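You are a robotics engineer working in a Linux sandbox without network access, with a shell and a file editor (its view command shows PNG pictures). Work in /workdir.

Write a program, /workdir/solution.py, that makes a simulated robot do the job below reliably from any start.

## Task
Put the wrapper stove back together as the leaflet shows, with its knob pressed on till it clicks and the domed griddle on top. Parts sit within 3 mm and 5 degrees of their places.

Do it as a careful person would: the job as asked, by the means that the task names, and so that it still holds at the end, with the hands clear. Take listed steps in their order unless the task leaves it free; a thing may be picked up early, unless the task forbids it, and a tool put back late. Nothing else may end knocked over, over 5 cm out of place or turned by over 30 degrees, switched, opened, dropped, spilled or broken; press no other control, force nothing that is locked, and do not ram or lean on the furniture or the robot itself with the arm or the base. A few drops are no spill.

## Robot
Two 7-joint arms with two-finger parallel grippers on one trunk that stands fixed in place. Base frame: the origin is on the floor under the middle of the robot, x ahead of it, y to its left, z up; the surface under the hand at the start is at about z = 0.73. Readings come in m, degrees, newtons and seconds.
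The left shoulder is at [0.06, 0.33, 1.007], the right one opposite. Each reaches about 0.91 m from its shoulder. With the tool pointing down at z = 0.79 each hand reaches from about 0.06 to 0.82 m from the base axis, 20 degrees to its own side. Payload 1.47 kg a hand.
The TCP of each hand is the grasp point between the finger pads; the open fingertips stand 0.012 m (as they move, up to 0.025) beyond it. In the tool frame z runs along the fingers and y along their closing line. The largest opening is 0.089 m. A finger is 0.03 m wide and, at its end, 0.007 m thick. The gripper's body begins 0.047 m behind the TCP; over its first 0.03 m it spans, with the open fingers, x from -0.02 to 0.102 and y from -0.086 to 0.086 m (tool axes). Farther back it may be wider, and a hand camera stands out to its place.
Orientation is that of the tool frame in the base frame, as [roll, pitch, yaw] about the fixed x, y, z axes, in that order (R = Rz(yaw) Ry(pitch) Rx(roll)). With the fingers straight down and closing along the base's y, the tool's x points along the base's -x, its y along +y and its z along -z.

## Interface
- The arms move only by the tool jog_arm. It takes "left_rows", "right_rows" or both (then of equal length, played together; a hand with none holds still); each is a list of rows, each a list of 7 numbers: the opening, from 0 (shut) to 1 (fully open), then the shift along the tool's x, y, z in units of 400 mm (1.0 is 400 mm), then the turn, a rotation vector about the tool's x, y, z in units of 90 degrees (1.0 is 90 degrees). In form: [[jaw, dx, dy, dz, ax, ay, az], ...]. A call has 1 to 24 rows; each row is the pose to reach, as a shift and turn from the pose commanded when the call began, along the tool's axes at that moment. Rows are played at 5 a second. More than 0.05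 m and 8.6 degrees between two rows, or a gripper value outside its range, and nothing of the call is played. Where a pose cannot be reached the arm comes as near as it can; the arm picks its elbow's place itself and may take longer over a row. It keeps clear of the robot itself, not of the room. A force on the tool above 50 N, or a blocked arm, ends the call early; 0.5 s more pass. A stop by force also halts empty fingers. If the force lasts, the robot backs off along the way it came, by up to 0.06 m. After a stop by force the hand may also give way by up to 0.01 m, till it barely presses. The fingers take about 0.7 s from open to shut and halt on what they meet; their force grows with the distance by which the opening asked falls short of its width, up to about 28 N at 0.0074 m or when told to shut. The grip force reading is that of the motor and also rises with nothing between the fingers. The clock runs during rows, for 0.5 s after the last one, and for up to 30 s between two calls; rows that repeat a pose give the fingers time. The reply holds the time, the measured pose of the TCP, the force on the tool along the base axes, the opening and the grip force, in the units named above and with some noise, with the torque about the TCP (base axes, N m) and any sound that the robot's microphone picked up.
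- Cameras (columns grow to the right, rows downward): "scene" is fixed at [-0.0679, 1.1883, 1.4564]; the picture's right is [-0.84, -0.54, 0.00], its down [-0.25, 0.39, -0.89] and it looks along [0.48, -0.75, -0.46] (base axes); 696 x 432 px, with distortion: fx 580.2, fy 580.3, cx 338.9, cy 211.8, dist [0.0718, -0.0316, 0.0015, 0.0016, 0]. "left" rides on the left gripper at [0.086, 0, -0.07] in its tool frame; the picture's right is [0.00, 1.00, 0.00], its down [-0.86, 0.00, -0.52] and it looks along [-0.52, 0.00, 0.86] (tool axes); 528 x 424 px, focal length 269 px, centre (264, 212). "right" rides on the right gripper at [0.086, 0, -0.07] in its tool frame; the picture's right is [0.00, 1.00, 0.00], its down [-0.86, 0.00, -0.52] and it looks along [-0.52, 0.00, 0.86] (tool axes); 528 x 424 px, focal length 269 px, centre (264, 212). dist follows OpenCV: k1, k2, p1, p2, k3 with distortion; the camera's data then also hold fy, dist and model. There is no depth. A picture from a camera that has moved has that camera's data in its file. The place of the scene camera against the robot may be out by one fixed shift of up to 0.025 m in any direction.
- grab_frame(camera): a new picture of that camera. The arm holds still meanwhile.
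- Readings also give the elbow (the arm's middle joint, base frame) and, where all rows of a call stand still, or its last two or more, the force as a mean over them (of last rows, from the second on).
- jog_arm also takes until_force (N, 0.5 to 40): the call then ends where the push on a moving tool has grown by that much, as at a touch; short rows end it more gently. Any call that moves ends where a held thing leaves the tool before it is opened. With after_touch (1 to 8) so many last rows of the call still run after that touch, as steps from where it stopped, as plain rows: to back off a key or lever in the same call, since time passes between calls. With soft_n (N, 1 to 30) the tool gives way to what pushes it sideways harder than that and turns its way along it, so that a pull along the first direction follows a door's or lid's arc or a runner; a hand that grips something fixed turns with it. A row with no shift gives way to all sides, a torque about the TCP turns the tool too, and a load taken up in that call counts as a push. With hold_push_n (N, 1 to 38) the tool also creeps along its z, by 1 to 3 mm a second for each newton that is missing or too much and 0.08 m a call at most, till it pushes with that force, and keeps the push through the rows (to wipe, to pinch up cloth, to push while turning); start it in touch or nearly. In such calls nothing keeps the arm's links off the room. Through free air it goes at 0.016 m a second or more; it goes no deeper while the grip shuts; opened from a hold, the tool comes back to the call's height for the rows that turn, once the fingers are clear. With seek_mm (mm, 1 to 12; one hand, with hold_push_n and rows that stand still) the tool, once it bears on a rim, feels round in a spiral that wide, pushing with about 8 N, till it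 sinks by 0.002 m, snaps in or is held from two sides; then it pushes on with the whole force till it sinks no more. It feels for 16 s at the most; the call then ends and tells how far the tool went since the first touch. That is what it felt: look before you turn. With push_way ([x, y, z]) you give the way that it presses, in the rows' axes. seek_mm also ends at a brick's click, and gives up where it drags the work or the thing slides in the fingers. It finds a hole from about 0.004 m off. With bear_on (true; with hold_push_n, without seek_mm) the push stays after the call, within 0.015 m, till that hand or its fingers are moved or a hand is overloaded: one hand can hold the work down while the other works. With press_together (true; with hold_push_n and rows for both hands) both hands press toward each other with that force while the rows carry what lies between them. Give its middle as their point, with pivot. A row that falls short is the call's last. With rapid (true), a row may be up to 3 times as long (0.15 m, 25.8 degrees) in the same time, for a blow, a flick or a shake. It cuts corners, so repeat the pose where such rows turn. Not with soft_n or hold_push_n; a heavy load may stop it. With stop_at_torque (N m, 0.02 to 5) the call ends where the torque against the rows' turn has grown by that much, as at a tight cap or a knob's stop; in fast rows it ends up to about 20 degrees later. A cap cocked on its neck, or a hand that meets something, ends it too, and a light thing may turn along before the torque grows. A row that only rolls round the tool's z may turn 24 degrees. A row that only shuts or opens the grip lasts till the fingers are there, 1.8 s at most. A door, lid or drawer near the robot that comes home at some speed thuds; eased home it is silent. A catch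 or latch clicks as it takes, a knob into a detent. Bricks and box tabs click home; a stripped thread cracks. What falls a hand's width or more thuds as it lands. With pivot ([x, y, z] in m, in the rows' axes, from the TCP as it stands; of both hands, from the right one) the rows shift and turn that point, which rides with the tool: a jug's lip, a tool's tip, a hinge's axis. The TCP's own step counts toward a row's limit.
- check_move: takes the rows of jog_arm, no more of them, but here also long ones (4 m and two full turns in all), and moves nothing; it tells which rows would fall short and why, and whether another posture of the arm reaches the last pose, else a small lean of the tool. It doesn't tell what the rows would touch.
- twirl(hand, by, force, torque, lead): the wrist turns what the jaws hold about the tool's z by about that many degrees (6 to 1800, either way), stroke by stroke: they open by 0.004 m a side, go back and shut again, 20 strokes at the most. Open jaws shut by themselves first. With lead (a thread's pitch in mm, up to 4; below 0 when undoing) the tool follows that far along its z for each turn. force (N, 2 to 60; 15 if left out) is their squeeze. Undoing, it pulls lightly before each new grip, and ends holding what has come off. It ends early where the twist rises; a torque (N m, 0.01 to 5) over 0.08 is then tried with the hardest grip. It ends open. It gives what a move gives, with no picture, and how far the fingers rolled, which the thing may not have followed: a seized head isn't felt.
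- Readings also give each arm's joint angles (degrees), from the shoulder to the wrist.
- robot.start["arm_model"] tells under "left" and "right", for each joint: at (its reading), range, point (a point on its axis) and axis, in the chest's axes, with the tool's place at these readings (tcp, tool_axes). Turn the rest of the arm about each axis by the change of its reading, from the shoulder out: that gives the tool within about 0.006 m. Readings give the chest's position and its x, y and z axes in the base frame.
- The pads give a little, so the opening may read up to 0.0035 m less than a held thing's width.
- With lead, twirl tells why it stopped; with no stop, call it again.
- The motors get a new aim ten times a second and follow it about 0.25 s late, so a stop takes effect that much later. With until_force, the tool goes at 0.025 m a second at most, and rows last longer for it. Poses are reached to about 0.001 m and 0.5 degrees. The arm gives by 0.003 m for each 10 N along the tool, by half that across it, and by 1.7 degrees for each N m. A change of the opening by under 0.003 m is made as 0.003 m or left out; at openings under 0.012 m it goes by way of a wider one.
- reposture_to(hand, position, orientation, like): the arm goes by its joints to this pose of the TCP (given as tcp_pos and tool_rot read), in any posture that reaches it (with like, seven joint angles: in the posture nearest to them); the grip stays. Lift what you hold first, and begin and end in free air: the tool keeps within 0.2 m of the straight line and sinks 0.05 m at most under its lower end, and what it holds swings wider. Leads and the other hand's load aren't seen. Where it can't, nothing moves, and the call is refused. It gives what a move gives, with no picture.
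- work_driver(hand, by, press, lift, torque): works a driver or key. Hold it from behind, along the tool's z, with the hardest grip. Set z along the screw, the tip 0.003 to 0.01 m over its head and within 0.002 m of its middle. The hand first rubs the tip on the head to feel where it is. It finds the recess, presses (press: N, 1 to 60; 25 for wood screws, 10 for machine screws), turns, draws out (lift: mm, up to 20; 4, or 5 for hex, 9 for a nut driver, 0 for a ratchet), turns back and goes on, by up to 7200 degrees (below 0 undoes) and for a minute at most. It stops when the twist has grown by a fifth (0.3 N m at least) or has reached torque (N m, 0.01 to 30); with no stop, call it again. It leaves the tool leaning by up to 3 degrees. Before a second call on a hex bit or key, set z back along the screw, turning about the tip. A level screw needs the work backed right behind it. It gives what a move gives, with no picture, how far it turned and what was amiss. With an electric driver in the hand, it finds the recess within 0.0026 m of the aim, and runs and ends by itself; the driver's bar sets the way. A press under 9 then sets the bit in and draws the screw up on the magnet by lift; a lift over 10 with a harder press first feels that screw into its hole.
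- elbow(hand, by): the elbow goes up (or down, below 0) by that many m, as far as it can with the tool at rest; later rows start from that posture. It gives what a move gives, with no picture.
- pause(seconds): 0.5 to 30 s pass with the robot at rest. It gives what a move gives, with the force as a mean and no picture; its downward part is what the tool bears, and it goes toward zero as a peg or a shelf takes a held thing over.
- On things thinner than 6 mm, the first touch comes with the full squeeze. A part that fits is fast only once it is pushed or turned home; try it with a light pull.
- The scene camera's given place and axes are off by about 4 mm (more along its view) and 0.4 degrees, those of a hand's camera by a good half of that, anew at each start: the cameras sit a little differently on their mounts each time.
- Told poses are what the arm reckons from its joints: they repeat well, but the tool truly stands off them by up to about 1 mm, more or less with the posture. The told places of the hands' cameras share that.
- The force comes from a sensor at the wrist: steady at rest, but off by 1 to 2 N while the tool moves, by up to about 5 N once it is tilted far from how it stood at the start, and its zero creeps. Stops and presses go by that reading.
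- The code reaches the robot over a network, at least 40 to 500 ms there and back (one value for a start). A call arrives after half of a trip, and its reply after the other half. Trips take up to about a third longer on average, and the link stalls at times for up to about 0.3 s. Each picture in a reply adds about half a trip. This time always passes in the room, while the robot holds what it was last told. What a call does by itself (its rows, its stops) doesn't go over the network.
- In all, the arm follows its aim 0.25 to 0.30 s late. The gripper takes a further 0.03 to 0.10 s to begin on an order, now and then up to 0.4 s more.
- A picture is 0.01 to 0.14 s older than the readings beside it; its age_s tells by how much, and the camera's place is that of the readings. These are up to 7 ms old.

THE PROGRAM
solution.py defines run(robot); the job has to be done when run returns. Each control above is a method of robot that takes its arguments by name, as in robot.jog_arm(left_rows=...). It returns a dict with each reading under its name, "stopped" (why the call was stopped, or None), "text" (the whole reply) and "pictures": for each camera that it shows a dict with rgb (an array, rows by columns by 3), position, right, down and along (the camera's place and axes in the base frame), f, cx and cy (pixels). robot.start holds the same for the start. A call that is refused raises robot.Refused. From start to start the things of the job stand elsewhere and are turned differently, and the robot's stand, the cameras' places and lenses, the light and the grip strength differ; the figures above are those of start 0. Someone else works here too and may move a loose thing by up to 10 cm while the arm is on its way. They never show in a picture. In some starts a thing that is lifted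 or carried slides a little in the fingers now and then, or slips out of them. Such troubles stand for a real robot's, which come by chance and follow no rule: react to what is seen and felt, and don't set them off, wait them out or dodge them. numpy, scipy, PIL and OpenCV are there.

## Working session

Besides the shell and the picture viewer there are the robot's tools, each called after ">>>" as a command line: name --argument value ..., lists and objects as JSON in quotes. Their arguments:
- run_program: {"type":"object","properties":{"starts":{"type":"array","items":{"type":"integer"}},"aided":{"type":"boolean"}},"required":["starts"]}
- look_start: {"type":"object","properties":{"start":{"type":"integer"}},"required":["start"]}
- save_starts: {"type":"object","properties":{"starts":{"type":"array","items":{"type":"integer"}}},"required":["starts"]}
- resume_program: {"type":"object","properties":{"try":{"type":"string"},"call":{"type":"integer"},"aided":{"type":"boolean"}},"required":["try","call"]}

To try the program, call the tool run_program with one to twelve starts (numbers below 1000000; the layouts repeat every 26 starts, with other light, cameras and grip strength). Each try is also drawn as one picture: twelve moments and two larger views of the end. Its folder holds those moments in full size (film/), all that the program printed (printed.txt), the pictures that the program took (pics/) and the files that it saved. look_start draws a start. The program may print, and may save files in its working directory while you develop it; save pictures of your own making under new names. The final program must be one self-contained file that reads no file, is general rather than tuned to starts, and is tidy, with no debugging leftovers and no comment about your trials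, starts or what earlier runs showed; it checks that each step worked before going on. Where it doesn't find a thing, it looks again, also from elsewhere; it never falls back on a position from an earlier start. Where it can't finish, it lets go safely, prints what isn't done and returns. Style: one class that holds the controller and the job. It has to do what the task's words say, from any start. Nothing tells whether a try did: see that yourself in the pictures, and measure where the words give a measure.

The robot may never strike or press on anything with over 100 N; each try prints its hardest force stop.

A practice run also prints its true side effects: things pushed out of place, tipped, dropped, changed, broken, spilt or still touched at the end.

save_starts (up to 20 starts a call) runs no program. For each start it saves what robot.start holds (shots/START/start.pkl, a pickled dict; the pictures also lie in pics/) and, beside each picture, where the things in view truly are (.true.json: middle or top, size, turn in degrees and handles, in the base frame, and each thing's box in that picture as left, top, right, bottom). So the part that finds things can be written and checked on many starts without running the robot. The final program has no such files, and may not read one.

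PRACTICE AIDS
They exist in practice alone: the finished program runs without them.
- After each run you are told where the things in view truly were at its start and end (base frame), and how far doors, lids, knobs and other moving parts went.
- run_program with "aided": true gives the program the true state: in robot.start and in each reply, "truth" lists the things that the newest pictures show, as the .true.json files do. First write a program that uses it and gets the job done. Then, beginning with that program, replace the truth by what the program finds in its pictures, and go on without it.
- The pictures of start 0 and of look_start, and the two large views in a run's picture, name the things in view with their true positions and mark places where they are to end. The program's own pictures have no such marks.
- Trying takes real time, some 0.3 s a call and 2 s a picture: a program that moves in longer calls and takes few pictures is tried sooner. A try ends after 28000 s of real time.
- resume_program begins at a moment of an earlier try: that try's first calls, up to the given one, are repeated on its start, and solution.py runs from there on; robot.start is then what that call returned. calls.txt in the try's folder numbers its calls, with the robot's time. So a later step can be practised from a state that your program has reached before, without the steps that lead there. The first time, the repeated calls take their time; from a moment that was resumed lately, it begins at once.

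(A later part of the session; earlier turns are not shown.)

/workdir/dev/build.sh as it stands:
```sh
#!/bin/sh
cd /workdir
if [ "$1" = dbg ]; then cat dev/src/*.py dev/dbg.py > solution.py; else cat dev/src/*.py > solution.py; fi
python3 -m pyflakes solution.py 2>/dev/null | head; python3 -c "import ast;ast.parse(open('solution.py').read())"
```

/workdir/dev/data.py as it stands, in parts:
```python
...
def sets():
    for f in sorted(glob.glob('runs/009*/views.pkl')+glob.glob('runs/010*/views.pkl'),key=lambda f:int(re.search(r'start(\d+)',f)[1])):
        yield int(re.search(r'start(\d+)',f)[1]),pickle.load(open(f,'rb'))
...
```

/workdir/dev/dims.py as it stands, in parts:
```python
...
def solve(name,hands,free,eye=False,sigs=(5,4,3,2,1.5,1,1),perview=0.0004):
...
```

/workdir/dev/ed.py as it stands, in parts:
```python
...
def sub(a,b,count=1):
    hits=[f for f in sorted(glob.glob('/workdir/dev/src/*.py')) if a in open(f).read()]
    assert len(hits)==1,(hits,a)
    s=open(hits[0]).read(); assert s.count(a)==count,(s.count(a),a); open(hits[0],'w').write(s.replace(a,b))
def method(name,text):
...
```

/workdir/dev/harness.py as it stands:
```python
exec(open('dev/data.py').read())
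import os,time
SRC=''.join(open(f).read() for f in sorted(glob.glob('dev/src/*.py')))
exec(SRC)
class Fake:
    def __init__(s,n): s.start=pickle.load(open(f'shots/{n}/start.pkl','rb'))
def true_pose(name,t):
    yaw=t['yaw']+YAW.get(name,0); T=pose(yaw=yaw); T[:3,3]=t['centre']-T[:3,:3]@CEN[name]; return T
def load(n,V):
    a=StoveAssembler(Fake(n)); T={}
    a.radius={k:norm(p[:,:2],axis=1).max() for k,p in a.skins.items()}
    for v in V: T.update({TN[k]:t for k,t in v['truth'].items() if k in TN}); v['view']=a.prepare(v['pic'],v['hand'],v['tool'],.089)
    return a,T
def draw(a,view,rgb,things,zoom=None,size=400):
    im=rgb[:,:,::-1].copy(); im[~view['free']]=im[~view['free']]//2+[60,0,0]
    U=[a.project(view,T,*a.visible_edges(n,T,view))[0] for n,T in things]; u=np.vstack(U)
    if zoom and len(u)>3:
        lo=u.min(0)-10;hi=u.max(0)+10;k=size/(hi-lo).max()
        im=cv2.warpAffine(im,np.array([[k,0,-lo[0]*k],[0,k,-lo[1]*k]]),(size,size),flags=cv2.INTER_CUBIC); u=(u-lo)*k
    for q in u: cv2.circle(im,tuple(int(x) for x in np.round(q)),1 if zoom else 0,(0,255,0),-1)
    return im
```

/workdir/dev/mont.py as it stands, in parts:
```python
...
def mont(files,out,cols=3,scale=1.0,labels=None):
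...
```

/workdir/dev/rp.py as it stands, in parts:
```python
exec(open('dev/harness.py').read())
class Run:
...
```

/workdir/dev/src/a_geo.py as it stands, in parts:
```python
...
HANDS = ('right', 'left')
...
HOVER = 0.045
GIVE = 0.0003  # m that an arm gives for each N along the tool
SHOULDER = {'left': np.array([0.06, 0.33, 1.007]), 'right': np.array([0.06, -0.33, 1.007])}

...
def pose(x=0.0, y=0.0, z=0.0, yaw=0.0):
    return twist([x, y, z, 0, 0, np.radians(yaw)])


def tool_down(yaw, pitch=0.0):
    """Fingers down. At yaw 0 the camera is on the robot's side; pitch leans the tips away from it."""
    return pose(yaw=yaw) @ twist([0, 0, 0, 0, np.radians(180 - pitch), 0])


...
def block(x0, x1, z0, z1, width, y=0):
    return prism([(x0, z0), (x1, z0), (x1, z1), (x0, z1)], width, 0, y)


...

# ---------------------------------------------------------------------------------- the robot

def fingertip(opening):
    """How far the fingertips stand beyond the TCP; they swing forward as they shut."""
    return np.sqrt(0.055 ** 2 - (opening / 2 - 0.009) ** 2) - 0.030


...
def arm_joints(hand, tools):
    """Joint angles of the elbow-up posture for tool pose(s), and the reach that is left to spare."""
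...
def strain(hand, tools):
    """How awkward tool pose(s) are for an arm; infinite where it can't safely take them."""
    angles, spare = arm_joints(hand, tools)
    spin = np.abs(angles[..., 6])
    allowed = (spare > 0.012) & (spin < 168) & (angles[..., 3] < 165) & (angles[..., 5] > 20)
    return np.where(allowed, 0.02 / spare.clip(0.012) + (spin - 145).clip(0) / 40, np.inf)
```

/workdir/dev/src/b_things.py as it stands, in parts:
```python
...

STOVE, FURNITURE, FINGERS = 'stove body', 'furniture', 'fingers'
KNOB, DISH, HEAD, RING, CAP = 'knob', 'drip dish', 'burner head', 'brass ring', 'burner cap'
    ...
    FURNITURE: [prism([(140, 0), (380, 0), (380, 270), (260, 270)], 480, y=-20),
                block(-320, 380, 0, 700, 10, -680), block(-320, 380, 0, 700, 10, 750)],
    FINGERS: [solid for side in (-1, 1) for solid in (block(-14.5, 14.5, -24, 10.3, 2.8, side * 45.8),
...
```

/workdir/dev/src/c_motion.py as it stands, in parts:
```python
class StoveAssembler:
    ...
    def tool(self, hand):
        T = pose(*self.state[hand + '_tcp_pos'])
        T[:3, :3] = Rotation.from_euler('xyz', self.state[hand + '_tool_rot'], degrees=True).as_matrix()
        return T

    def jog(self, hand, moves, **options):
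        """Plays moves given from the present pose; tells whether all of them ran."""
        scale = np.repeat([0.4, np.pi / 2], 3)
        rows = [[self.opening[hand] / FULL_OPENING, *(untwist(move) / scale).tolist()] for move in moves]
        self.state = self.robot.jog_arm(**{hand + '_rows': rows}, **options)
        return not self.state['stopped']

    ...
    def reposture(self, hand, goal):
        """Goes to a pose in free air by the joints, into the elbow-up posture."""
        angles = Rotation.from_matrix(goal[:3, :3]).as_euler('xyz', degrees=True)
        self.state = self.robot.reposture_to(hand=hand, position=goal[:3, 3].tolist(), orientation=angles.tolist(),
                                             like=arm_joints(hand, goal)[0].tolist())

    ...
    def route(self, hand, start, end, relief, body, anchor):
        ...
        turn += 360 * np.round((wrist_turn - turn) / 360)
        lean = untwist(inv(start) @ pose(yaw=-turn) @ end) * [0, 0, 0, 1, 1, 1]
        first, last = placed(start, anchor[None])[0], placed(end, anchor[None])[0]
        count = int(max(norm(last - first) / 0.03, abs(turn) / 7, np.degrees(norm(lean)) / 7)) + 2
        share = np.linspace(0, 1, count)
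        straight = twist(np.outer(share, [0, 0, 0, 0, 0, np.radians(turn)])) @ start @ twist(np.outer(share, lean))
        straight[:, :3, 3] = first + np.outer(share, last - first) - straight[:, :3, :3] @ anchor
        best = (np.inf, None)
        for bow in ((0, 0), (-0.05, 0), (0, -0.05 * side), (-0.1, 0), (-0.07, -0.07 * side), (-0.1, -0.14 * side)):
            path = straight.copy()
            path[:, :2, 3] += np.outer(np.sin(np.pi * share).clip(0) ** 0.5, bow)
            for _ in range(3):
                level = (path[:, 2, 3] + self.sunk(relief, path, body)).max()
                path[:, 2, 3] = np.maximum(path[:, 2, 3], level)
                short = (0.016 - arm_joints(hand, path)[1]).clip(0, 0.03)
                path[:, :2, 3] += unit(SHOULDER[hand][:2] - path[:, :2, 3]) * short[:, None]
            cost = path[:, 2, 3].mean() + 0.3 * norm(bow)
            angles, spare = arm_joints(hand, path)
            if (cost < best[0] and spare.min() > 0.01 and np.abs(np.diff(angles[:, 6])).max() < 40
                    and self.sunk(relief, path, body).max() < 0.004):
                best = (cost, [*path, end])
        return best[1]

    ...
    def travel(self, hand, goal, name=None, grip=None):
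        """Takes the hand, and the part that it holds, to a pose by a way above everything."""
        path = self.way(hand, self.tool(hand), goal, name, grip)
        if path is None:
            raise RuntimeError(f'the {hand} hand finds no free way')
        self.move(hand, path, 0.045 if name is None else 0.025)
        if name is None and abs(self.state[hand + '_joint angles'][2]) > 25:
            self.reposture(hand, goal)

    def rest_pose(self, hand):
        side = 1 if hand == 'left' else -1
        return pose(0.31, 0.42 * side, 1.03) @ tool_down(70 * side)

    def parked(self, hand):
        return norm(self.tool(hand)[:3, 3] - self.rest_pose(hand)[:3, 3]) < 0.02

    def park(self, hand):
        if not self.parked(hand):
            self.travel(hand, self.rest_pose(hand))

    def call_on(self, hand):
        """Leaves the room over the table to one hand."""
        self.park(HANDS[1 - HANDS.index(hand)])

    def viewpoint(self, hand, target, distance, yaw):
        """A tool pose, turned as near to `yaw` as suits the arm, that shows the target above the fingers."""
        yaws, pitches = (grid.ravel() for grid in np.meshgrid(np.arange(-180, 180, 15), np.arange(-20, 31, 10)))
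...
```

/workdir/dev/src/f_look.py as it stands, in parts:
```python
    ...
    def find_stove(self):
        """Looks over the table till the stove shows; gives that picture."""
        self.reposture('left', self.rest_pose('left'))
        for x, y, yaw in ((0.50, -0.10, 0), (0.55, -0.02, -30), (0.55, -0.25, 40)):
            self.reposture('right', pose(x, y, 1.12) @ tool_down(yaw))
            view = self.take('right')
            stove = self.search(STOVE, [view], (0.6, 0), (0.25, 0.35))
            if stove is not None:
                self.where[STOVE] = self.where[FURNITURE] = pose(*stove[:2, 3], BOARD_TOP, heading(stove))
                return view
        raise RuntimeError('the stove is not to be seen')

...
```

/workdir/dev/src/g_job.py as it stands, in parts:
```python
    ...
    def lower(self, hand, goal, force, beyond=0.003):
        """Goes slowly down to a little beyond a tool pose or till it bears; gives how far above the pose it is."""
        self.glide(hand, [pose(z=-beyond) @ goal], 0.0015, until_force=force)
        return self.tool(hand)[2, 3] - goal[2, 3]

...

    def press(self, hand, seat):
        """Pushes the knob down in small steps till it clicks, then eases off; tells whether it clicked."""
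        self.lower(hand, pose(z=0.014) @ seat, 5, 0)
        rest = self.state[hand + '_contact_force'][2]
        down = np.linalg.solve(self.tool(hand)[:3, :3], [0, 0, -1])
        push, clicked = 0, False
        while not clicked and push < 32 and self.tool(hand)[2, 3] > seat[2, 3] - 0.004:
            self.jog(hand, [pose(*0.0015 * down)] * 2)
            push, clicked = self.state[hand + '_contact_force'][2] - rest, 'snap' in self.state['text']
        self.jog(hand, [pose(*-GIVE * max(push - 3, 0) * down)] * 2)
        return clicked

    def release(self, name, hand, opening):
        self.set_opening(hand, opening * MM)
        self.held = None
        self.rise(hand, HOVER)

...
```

View /workdir/pics/m.png

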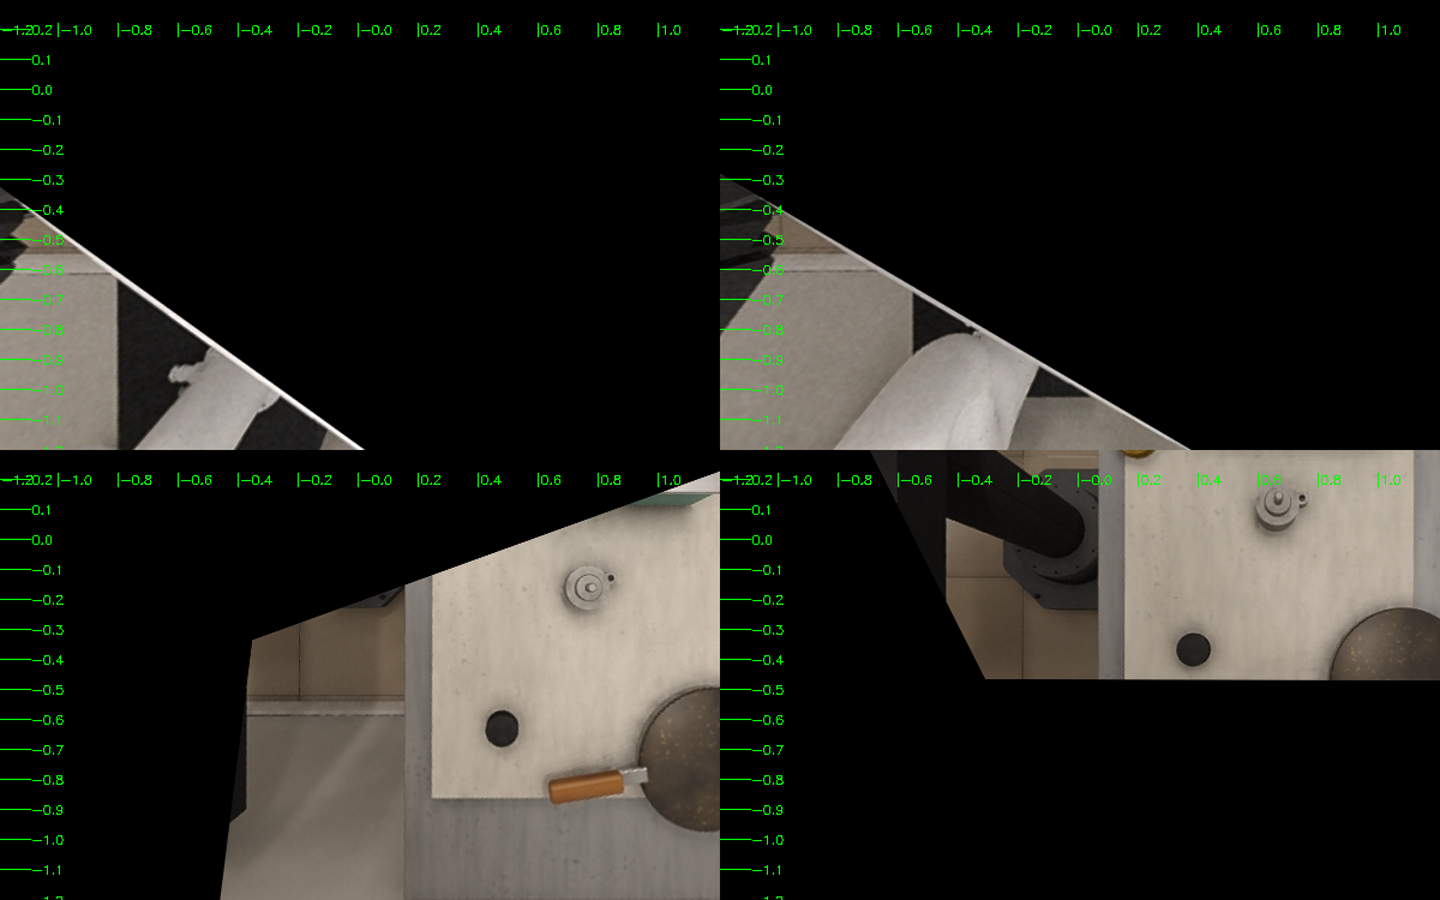

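```bash
cd /workdir && python3 - <<'E'
exec(open('dev/harness.py').read())
def ortho(p,z,S,ext,res=.004):
    x,y=np.meshgrid(np.arange(ext[0],ext[1],res),np.arange(ext[3],ext[2],-res)); W=np.dstack([x+S[0],y+S[1],0*x+z])-p['position']
    a=W@p['along']; u=p['f']*(W@p['right'])/a+p['cx']; v=p['f']*(W@p['down'])/a+p['cy']; u[a<=0]=-9
    im=cv2.remap(p['rgb'][:,:,::-1],u.astype('f4'),v.astype('f4'),cv2.INTER_LINEAR); im=(255*(im/255)**.7).astype(np.uint8)
    for yy in np.arange(ext[2],ext[3],.1): cv2.line(im,(0,int((ext[3]-yy)/res)),(25,int((ext[3]-yy)/res)),(0,255,0)); cv2.putText(im,f'{yy:.1f}',(26,int((ext[3]-yy)/res)+4),0,.35,(0,255,0))
    for xx in np.arange(ext[0],ext[1],.2): cv2.putText(im,f'|{xx:.1f}',(int((xx-ext[0])/res)-2,28),0,.35,(0,255,0))
    return im
ims=[];lab=[];E=[]
for n,V in sets():
    S=np.add(V[0]['truth']['stove body']['centre'][:2],[.01,0])
    for v in V:
        if v['hand']=='right':
            q=np.radians(v['q']); e=Rotation.from_euler('ZYZ',q[:3]).apply([.0525,0,.293]); E.append([*arm_joints('right',v['tool'])[0][:2],*v['q'][:3],e[1]*100-33])
    if n in(0,5,11,22):
        for h,ext in(('right',(-1,.6,-1,0)),('left',(-1,.6,.2,1.2))):
            p=[v['pic'] for v in V if v['hand']==h and v['tag']=='W1'][0]; ims.append(ortho(p,0,S,ext)); lab.append(f'       {n} {h} {S}')
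mont(ims[::2]+ims[1::2],'pics/m.png',4,1,lab[::2]+lab[1::2])
E=np.array(E); print(E[E[:,1].argsort()][:14].round(0)); print(E[:,4].min(),E[:,4].max())
E
```

```text
[[ -8. -33. -10. -32.   2. -31.]
 [  1. -32.   4. -32.  -4. -34.]
 [ 26. -25.  27. -25.  -1. -37.]
 [ 11. -22.  10. -22.   1. -34.]
 [ -7. -18.  14. -20. -22. -36.]
 [  8. -18.  27. -18. -19. -37.]
 [-14. -17. -14. -17.  -0. -32.]
 [ 37. -14.  18. -15.  18. -32.]
 [ 17. -12.  14. -12.   3. -33.]
 [ 22. -10.  14. -10.   8. -32.]
 [ 18.  -9.   8.  -9.  10. -32.]
 [ 21.  -8.  15.  -9.   6. -32.]
 [ -2.  -7.  12.  -7. -13. -34.]
 [ 31.  -7.  31.  -7.   0. -32.]]
-24.2 24.9
```

View /workdir/pics/m.png

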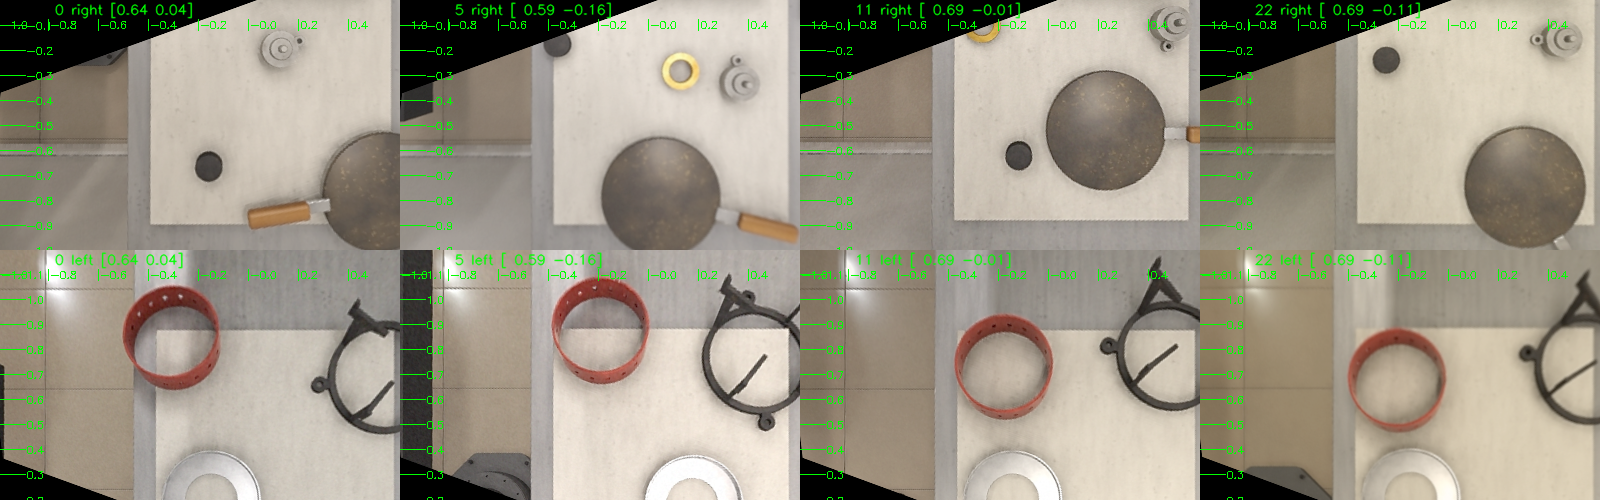

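```bash
cd /workdir && python3 - <<'E'
exec(open('dev/harness.py').read())
def ortho(p,z,S,ext,res=.004):
    x,y=np.meshgrid(np.arange(ext[0],ext[1],res),np.arange(ext[3],ext[2],-res)); W=np.dstack([x+S[0],y+S[1],0*x+z])-p['position']
    a=W@p['along']; u=p['f']*(W@p['right'])/a+p['cx']; v=p['f']*(W@p['down'])/a+p['cy']; u[a<=0]=-9
    im=cv2.remap(p['rgb'][:,:,::-1],u.astype('f4'),v.astype('f4'),cv2.INTER_LINEAR); im=(255*(im/255)**.7).astype(np.uint8)
    for yy in np.arange(ext[2],ext[3],.1): cv2.line(im,(0,int((ext[3]-yy)/res)),(25,int((ext[3]-yy)/res)),(0,255,0)); cv2.putText(im,f'{yy:.1f}',(26,int((ext[3]-yy)/res)+4),0,.35,(0,255,0))
    for xx in np.arange(ext[0],ext[1],.2): cv2.putText(im,f'|{xx:.1f}',(int((xx-ext[0])/res)-2,28),0,.35,(0,255,0))
    return im
ims=[];lab=[]
for n,V in sets():
    S=np.add(V[0]['truth']['stove body']['centre'][:2],[.01,0])
    if n in(0,5):
        p=[v['pic'] for v in V if v['hand']=='left' and v['tag']=='W1'][0]; print(n,np.subtract(p['position'],[*S,0]))
        ims+=[ortho(p,0,S,(-1,1,.3,2)),ortho(p,.73,S,(-1,1,-.3,1.4)),p['rgb'][:,:,::-1]]
mont(ims,'pics/m.png',3,1)
E
```

```text
0 [-0.12  0.2   1.15]
5 [-0.12  0.2   1.15]
```

View /workdir/pics/m.png

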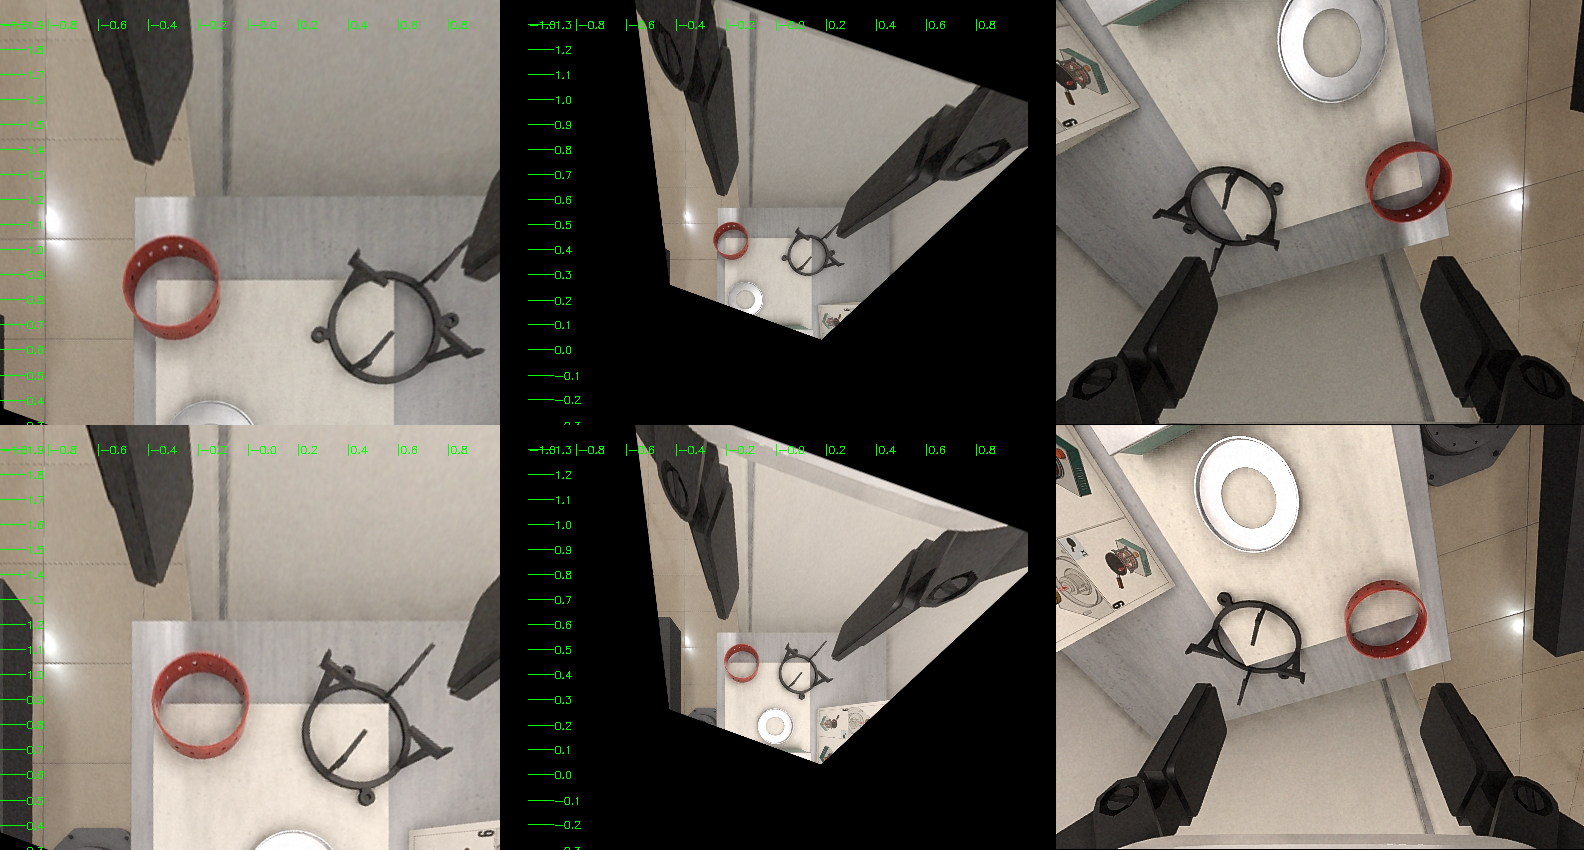

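```bash
cd /workdir && python3 - <<'E'
import sys; sys.path.insert(0,'/workdir/dev'); from ed import *
sub("block(-320, 380, 0, 700, 10, -680), block(-320, 380, 0, 700, 10, 750)]","block(-400, 380, 0, 700, 10, -585), block(-180, 380, 0, 700, 10, 640)]")
sub('''    """How awkward tool pose(s) are for an arm; infinite where it can't safely take them."""''','''    """How awkward tool pose(s) are for an arm; infinite where it can't safely take them.

    The right upper arm must not lean far back, as its elbow would then swing out to the wall.
    """''')
sub('''    spin = np.abs(angles[..., 6])
    allowed = (spare > 0.012) & (spin < 168) & (angles[..., 3] < 165) & (angles[..., 5] > 20)
    return np.where(allowed, 0.02 / spare.clip(0.012) + (spin - 145).clip(0) / 40, np.inf)
''','''    spin, back = np.abs(angles[..., 6]), -angles[..., 1] * (hand == 'right')
    allowed = (spare > 0.012) & (spin < 168) & (back < 16) & (angles[..., 3] < 165) & (angles[..., 5] > 20)
    return np.where(allowed, 0.02 / spare.clip(0.012) + (spin - 145).clip(0) / 40 + back.clip(0) / 15, np.inf)
''')
sub('''            if (cost < best[0] and spare.min() > 0.01 and np.abs(np.diff(angles[:, 6])).max() < 40
''','''            if (cost < best[0] and spare.min() > 0.01 and np.abs(np.diff(angles[:, 6])).max() < 40
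                    and (hand == 'left' or angles[:, 1].min() > -24)
''')
sub("for bow in ((0, 0), (-0.05, 0), (0, -0.05 * side), (-0.1, 0), (-0.07, -0.07 * side), (-0.1, -0.14 * side)):","for bow in np.array([(0, 0), (-5, 0), (0, -5), (5, 0), (-10, 0), (-7, -7), (-10, -14)]) * [0.01, 0.01 * side]:")
sub("> 25:\n            self.reposture(hand, goal)","> 22:\n            self.reposture(hand, goal)")
method('rest_pose','')
method('parked','''    def parked(self, hand):
        return norm(self.tool(hand)[:3, 3] - RESTING[hand][:3, 3]) < 0.02
''')
method('park','''    def park(self, hand):
        if not self.parked(hand):
            self.travel(hand, READY[hand])
            self.reposture(hand, RESTING[hand])
''')
method('call_on','''    def call_on(self, hand):
        """Leaves the room over the table to one hand."""
        self.park(HANDS[1 - HANDS.index(hand)])
        if self.parked(hand):
            self.reposture(hand, READY[hand])
''')
sub("self.rest_pose('left')","RESTING['left']")
sub('''# ---------------------------------------------------------------------------------- the robot
''','''# ---------------------------------------------------------------------------------- the robot

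RESTING = {'left': pose(0.28, 0.38, 1.03) @ tool_down(70), 'right': pose(0.31, -0.39, 1.03) @ tool_down(-70)}
READY = {'left': pose(0.42, 0.25, 1.02) @ tool_down(70), 'right': pose(0.50, -0.33, 1.02) @ tool_down(-70)}

''')
method('press','''    def press(self, hand, seat):
        """Pushes the knob down in small steps till it clicks, then eases off; tells whether it clicked."""
        self.lower(hand, pose(z=0.005) @ seat, 5, 0)
        step = np.linalg.solve(self.tool(hand)[:3, :3], [0, 0, -0.002])
        clicked = False
        while not clicked and self.push(hand) < 32 and self.tool(hand)[2, 3] > seat[2, 3] - 0.008:
            self.jog(hand, [pose(*step)] * 2)
            clicked = 'snap' in self.state['text']
        for _ in range(10):
            if self.push(hand) > 5:
                self.jog(hand, [pose(*-step)] * 2)
        return clicked

    def push(self, hand):
        return self.state[hand + '_contact_force'][2]
''')
sub("GIVE = 0.0003  # m that an arm gives for each N along the tool\n","")
E
dev/build.sh dbg
```

```text
(no output)
```

>>> run_program --starts '[0]' --aided true

```text
start 0: the program ran to its end; ended at 1195 s after 469 calls; force stops 0; side effects: none; picture: runs/015_start0/film.png
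truly, at the start (base frame, m): drip dish middle [0.505, 0.244, 0.746], turned -90.0 degrees; burner head middle [0.61, -0.163, 0.761], turned 111.0 degrees; brass flame ring middle [0.441, -0.079, 0.743], turned -159.0 degrees; burner cap middle [0.508, -0.328, 0.746], turned 96.0 degrees; red wind guard middle [0.453, 0.464, 0.754], turned -112.0 degrees; pan support middle [0.748, 0.416, 0.777], turned -174.0 degrees; domed wrapper griddle middle [0.696, -0.371, 0.753], turned -173.0 degrees; gas knob middle [0.464, 0.095, 0.748], turned -29.0 degrees; stove body middle [0.628, 0.037, 0.788], turned -90.0 degrees; white prep board middle [0.595, 0.037, 0.734], turned -90.0 degrees
truly, at the end (base frame, m): drip dish middle [0.637, 0.037, 0.812], turned -133.0 degrees; burner head middle [0.63, 0.036, 0.834], turned -90.0 degrees; brass flame ring middle [0.637, 0.036, 0.84], turned -167.0 degrees; red wind guard middle [0.637, 0.037, 0.826], turned 174.0 degrees; pan support middle [0.639, 0.036, 0.843], turned 90.0 degrees; domed wrapper griddle middle [0.641, 0.089, 0.886], turned 90.0 degrees; gas knob middle [0.54, -0.041, 0.816], turned -47.0 degrees
Starting afresh: the knob has been moved.
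Starting afresh: the burner cap has slid too far in the fingers.
Starting afresh: the burner cap does not go in.
Starting afresh: the burner cap has slid too far in the fingers.
Starting afresh: the griddle does not go in.
The stove is put together.
```

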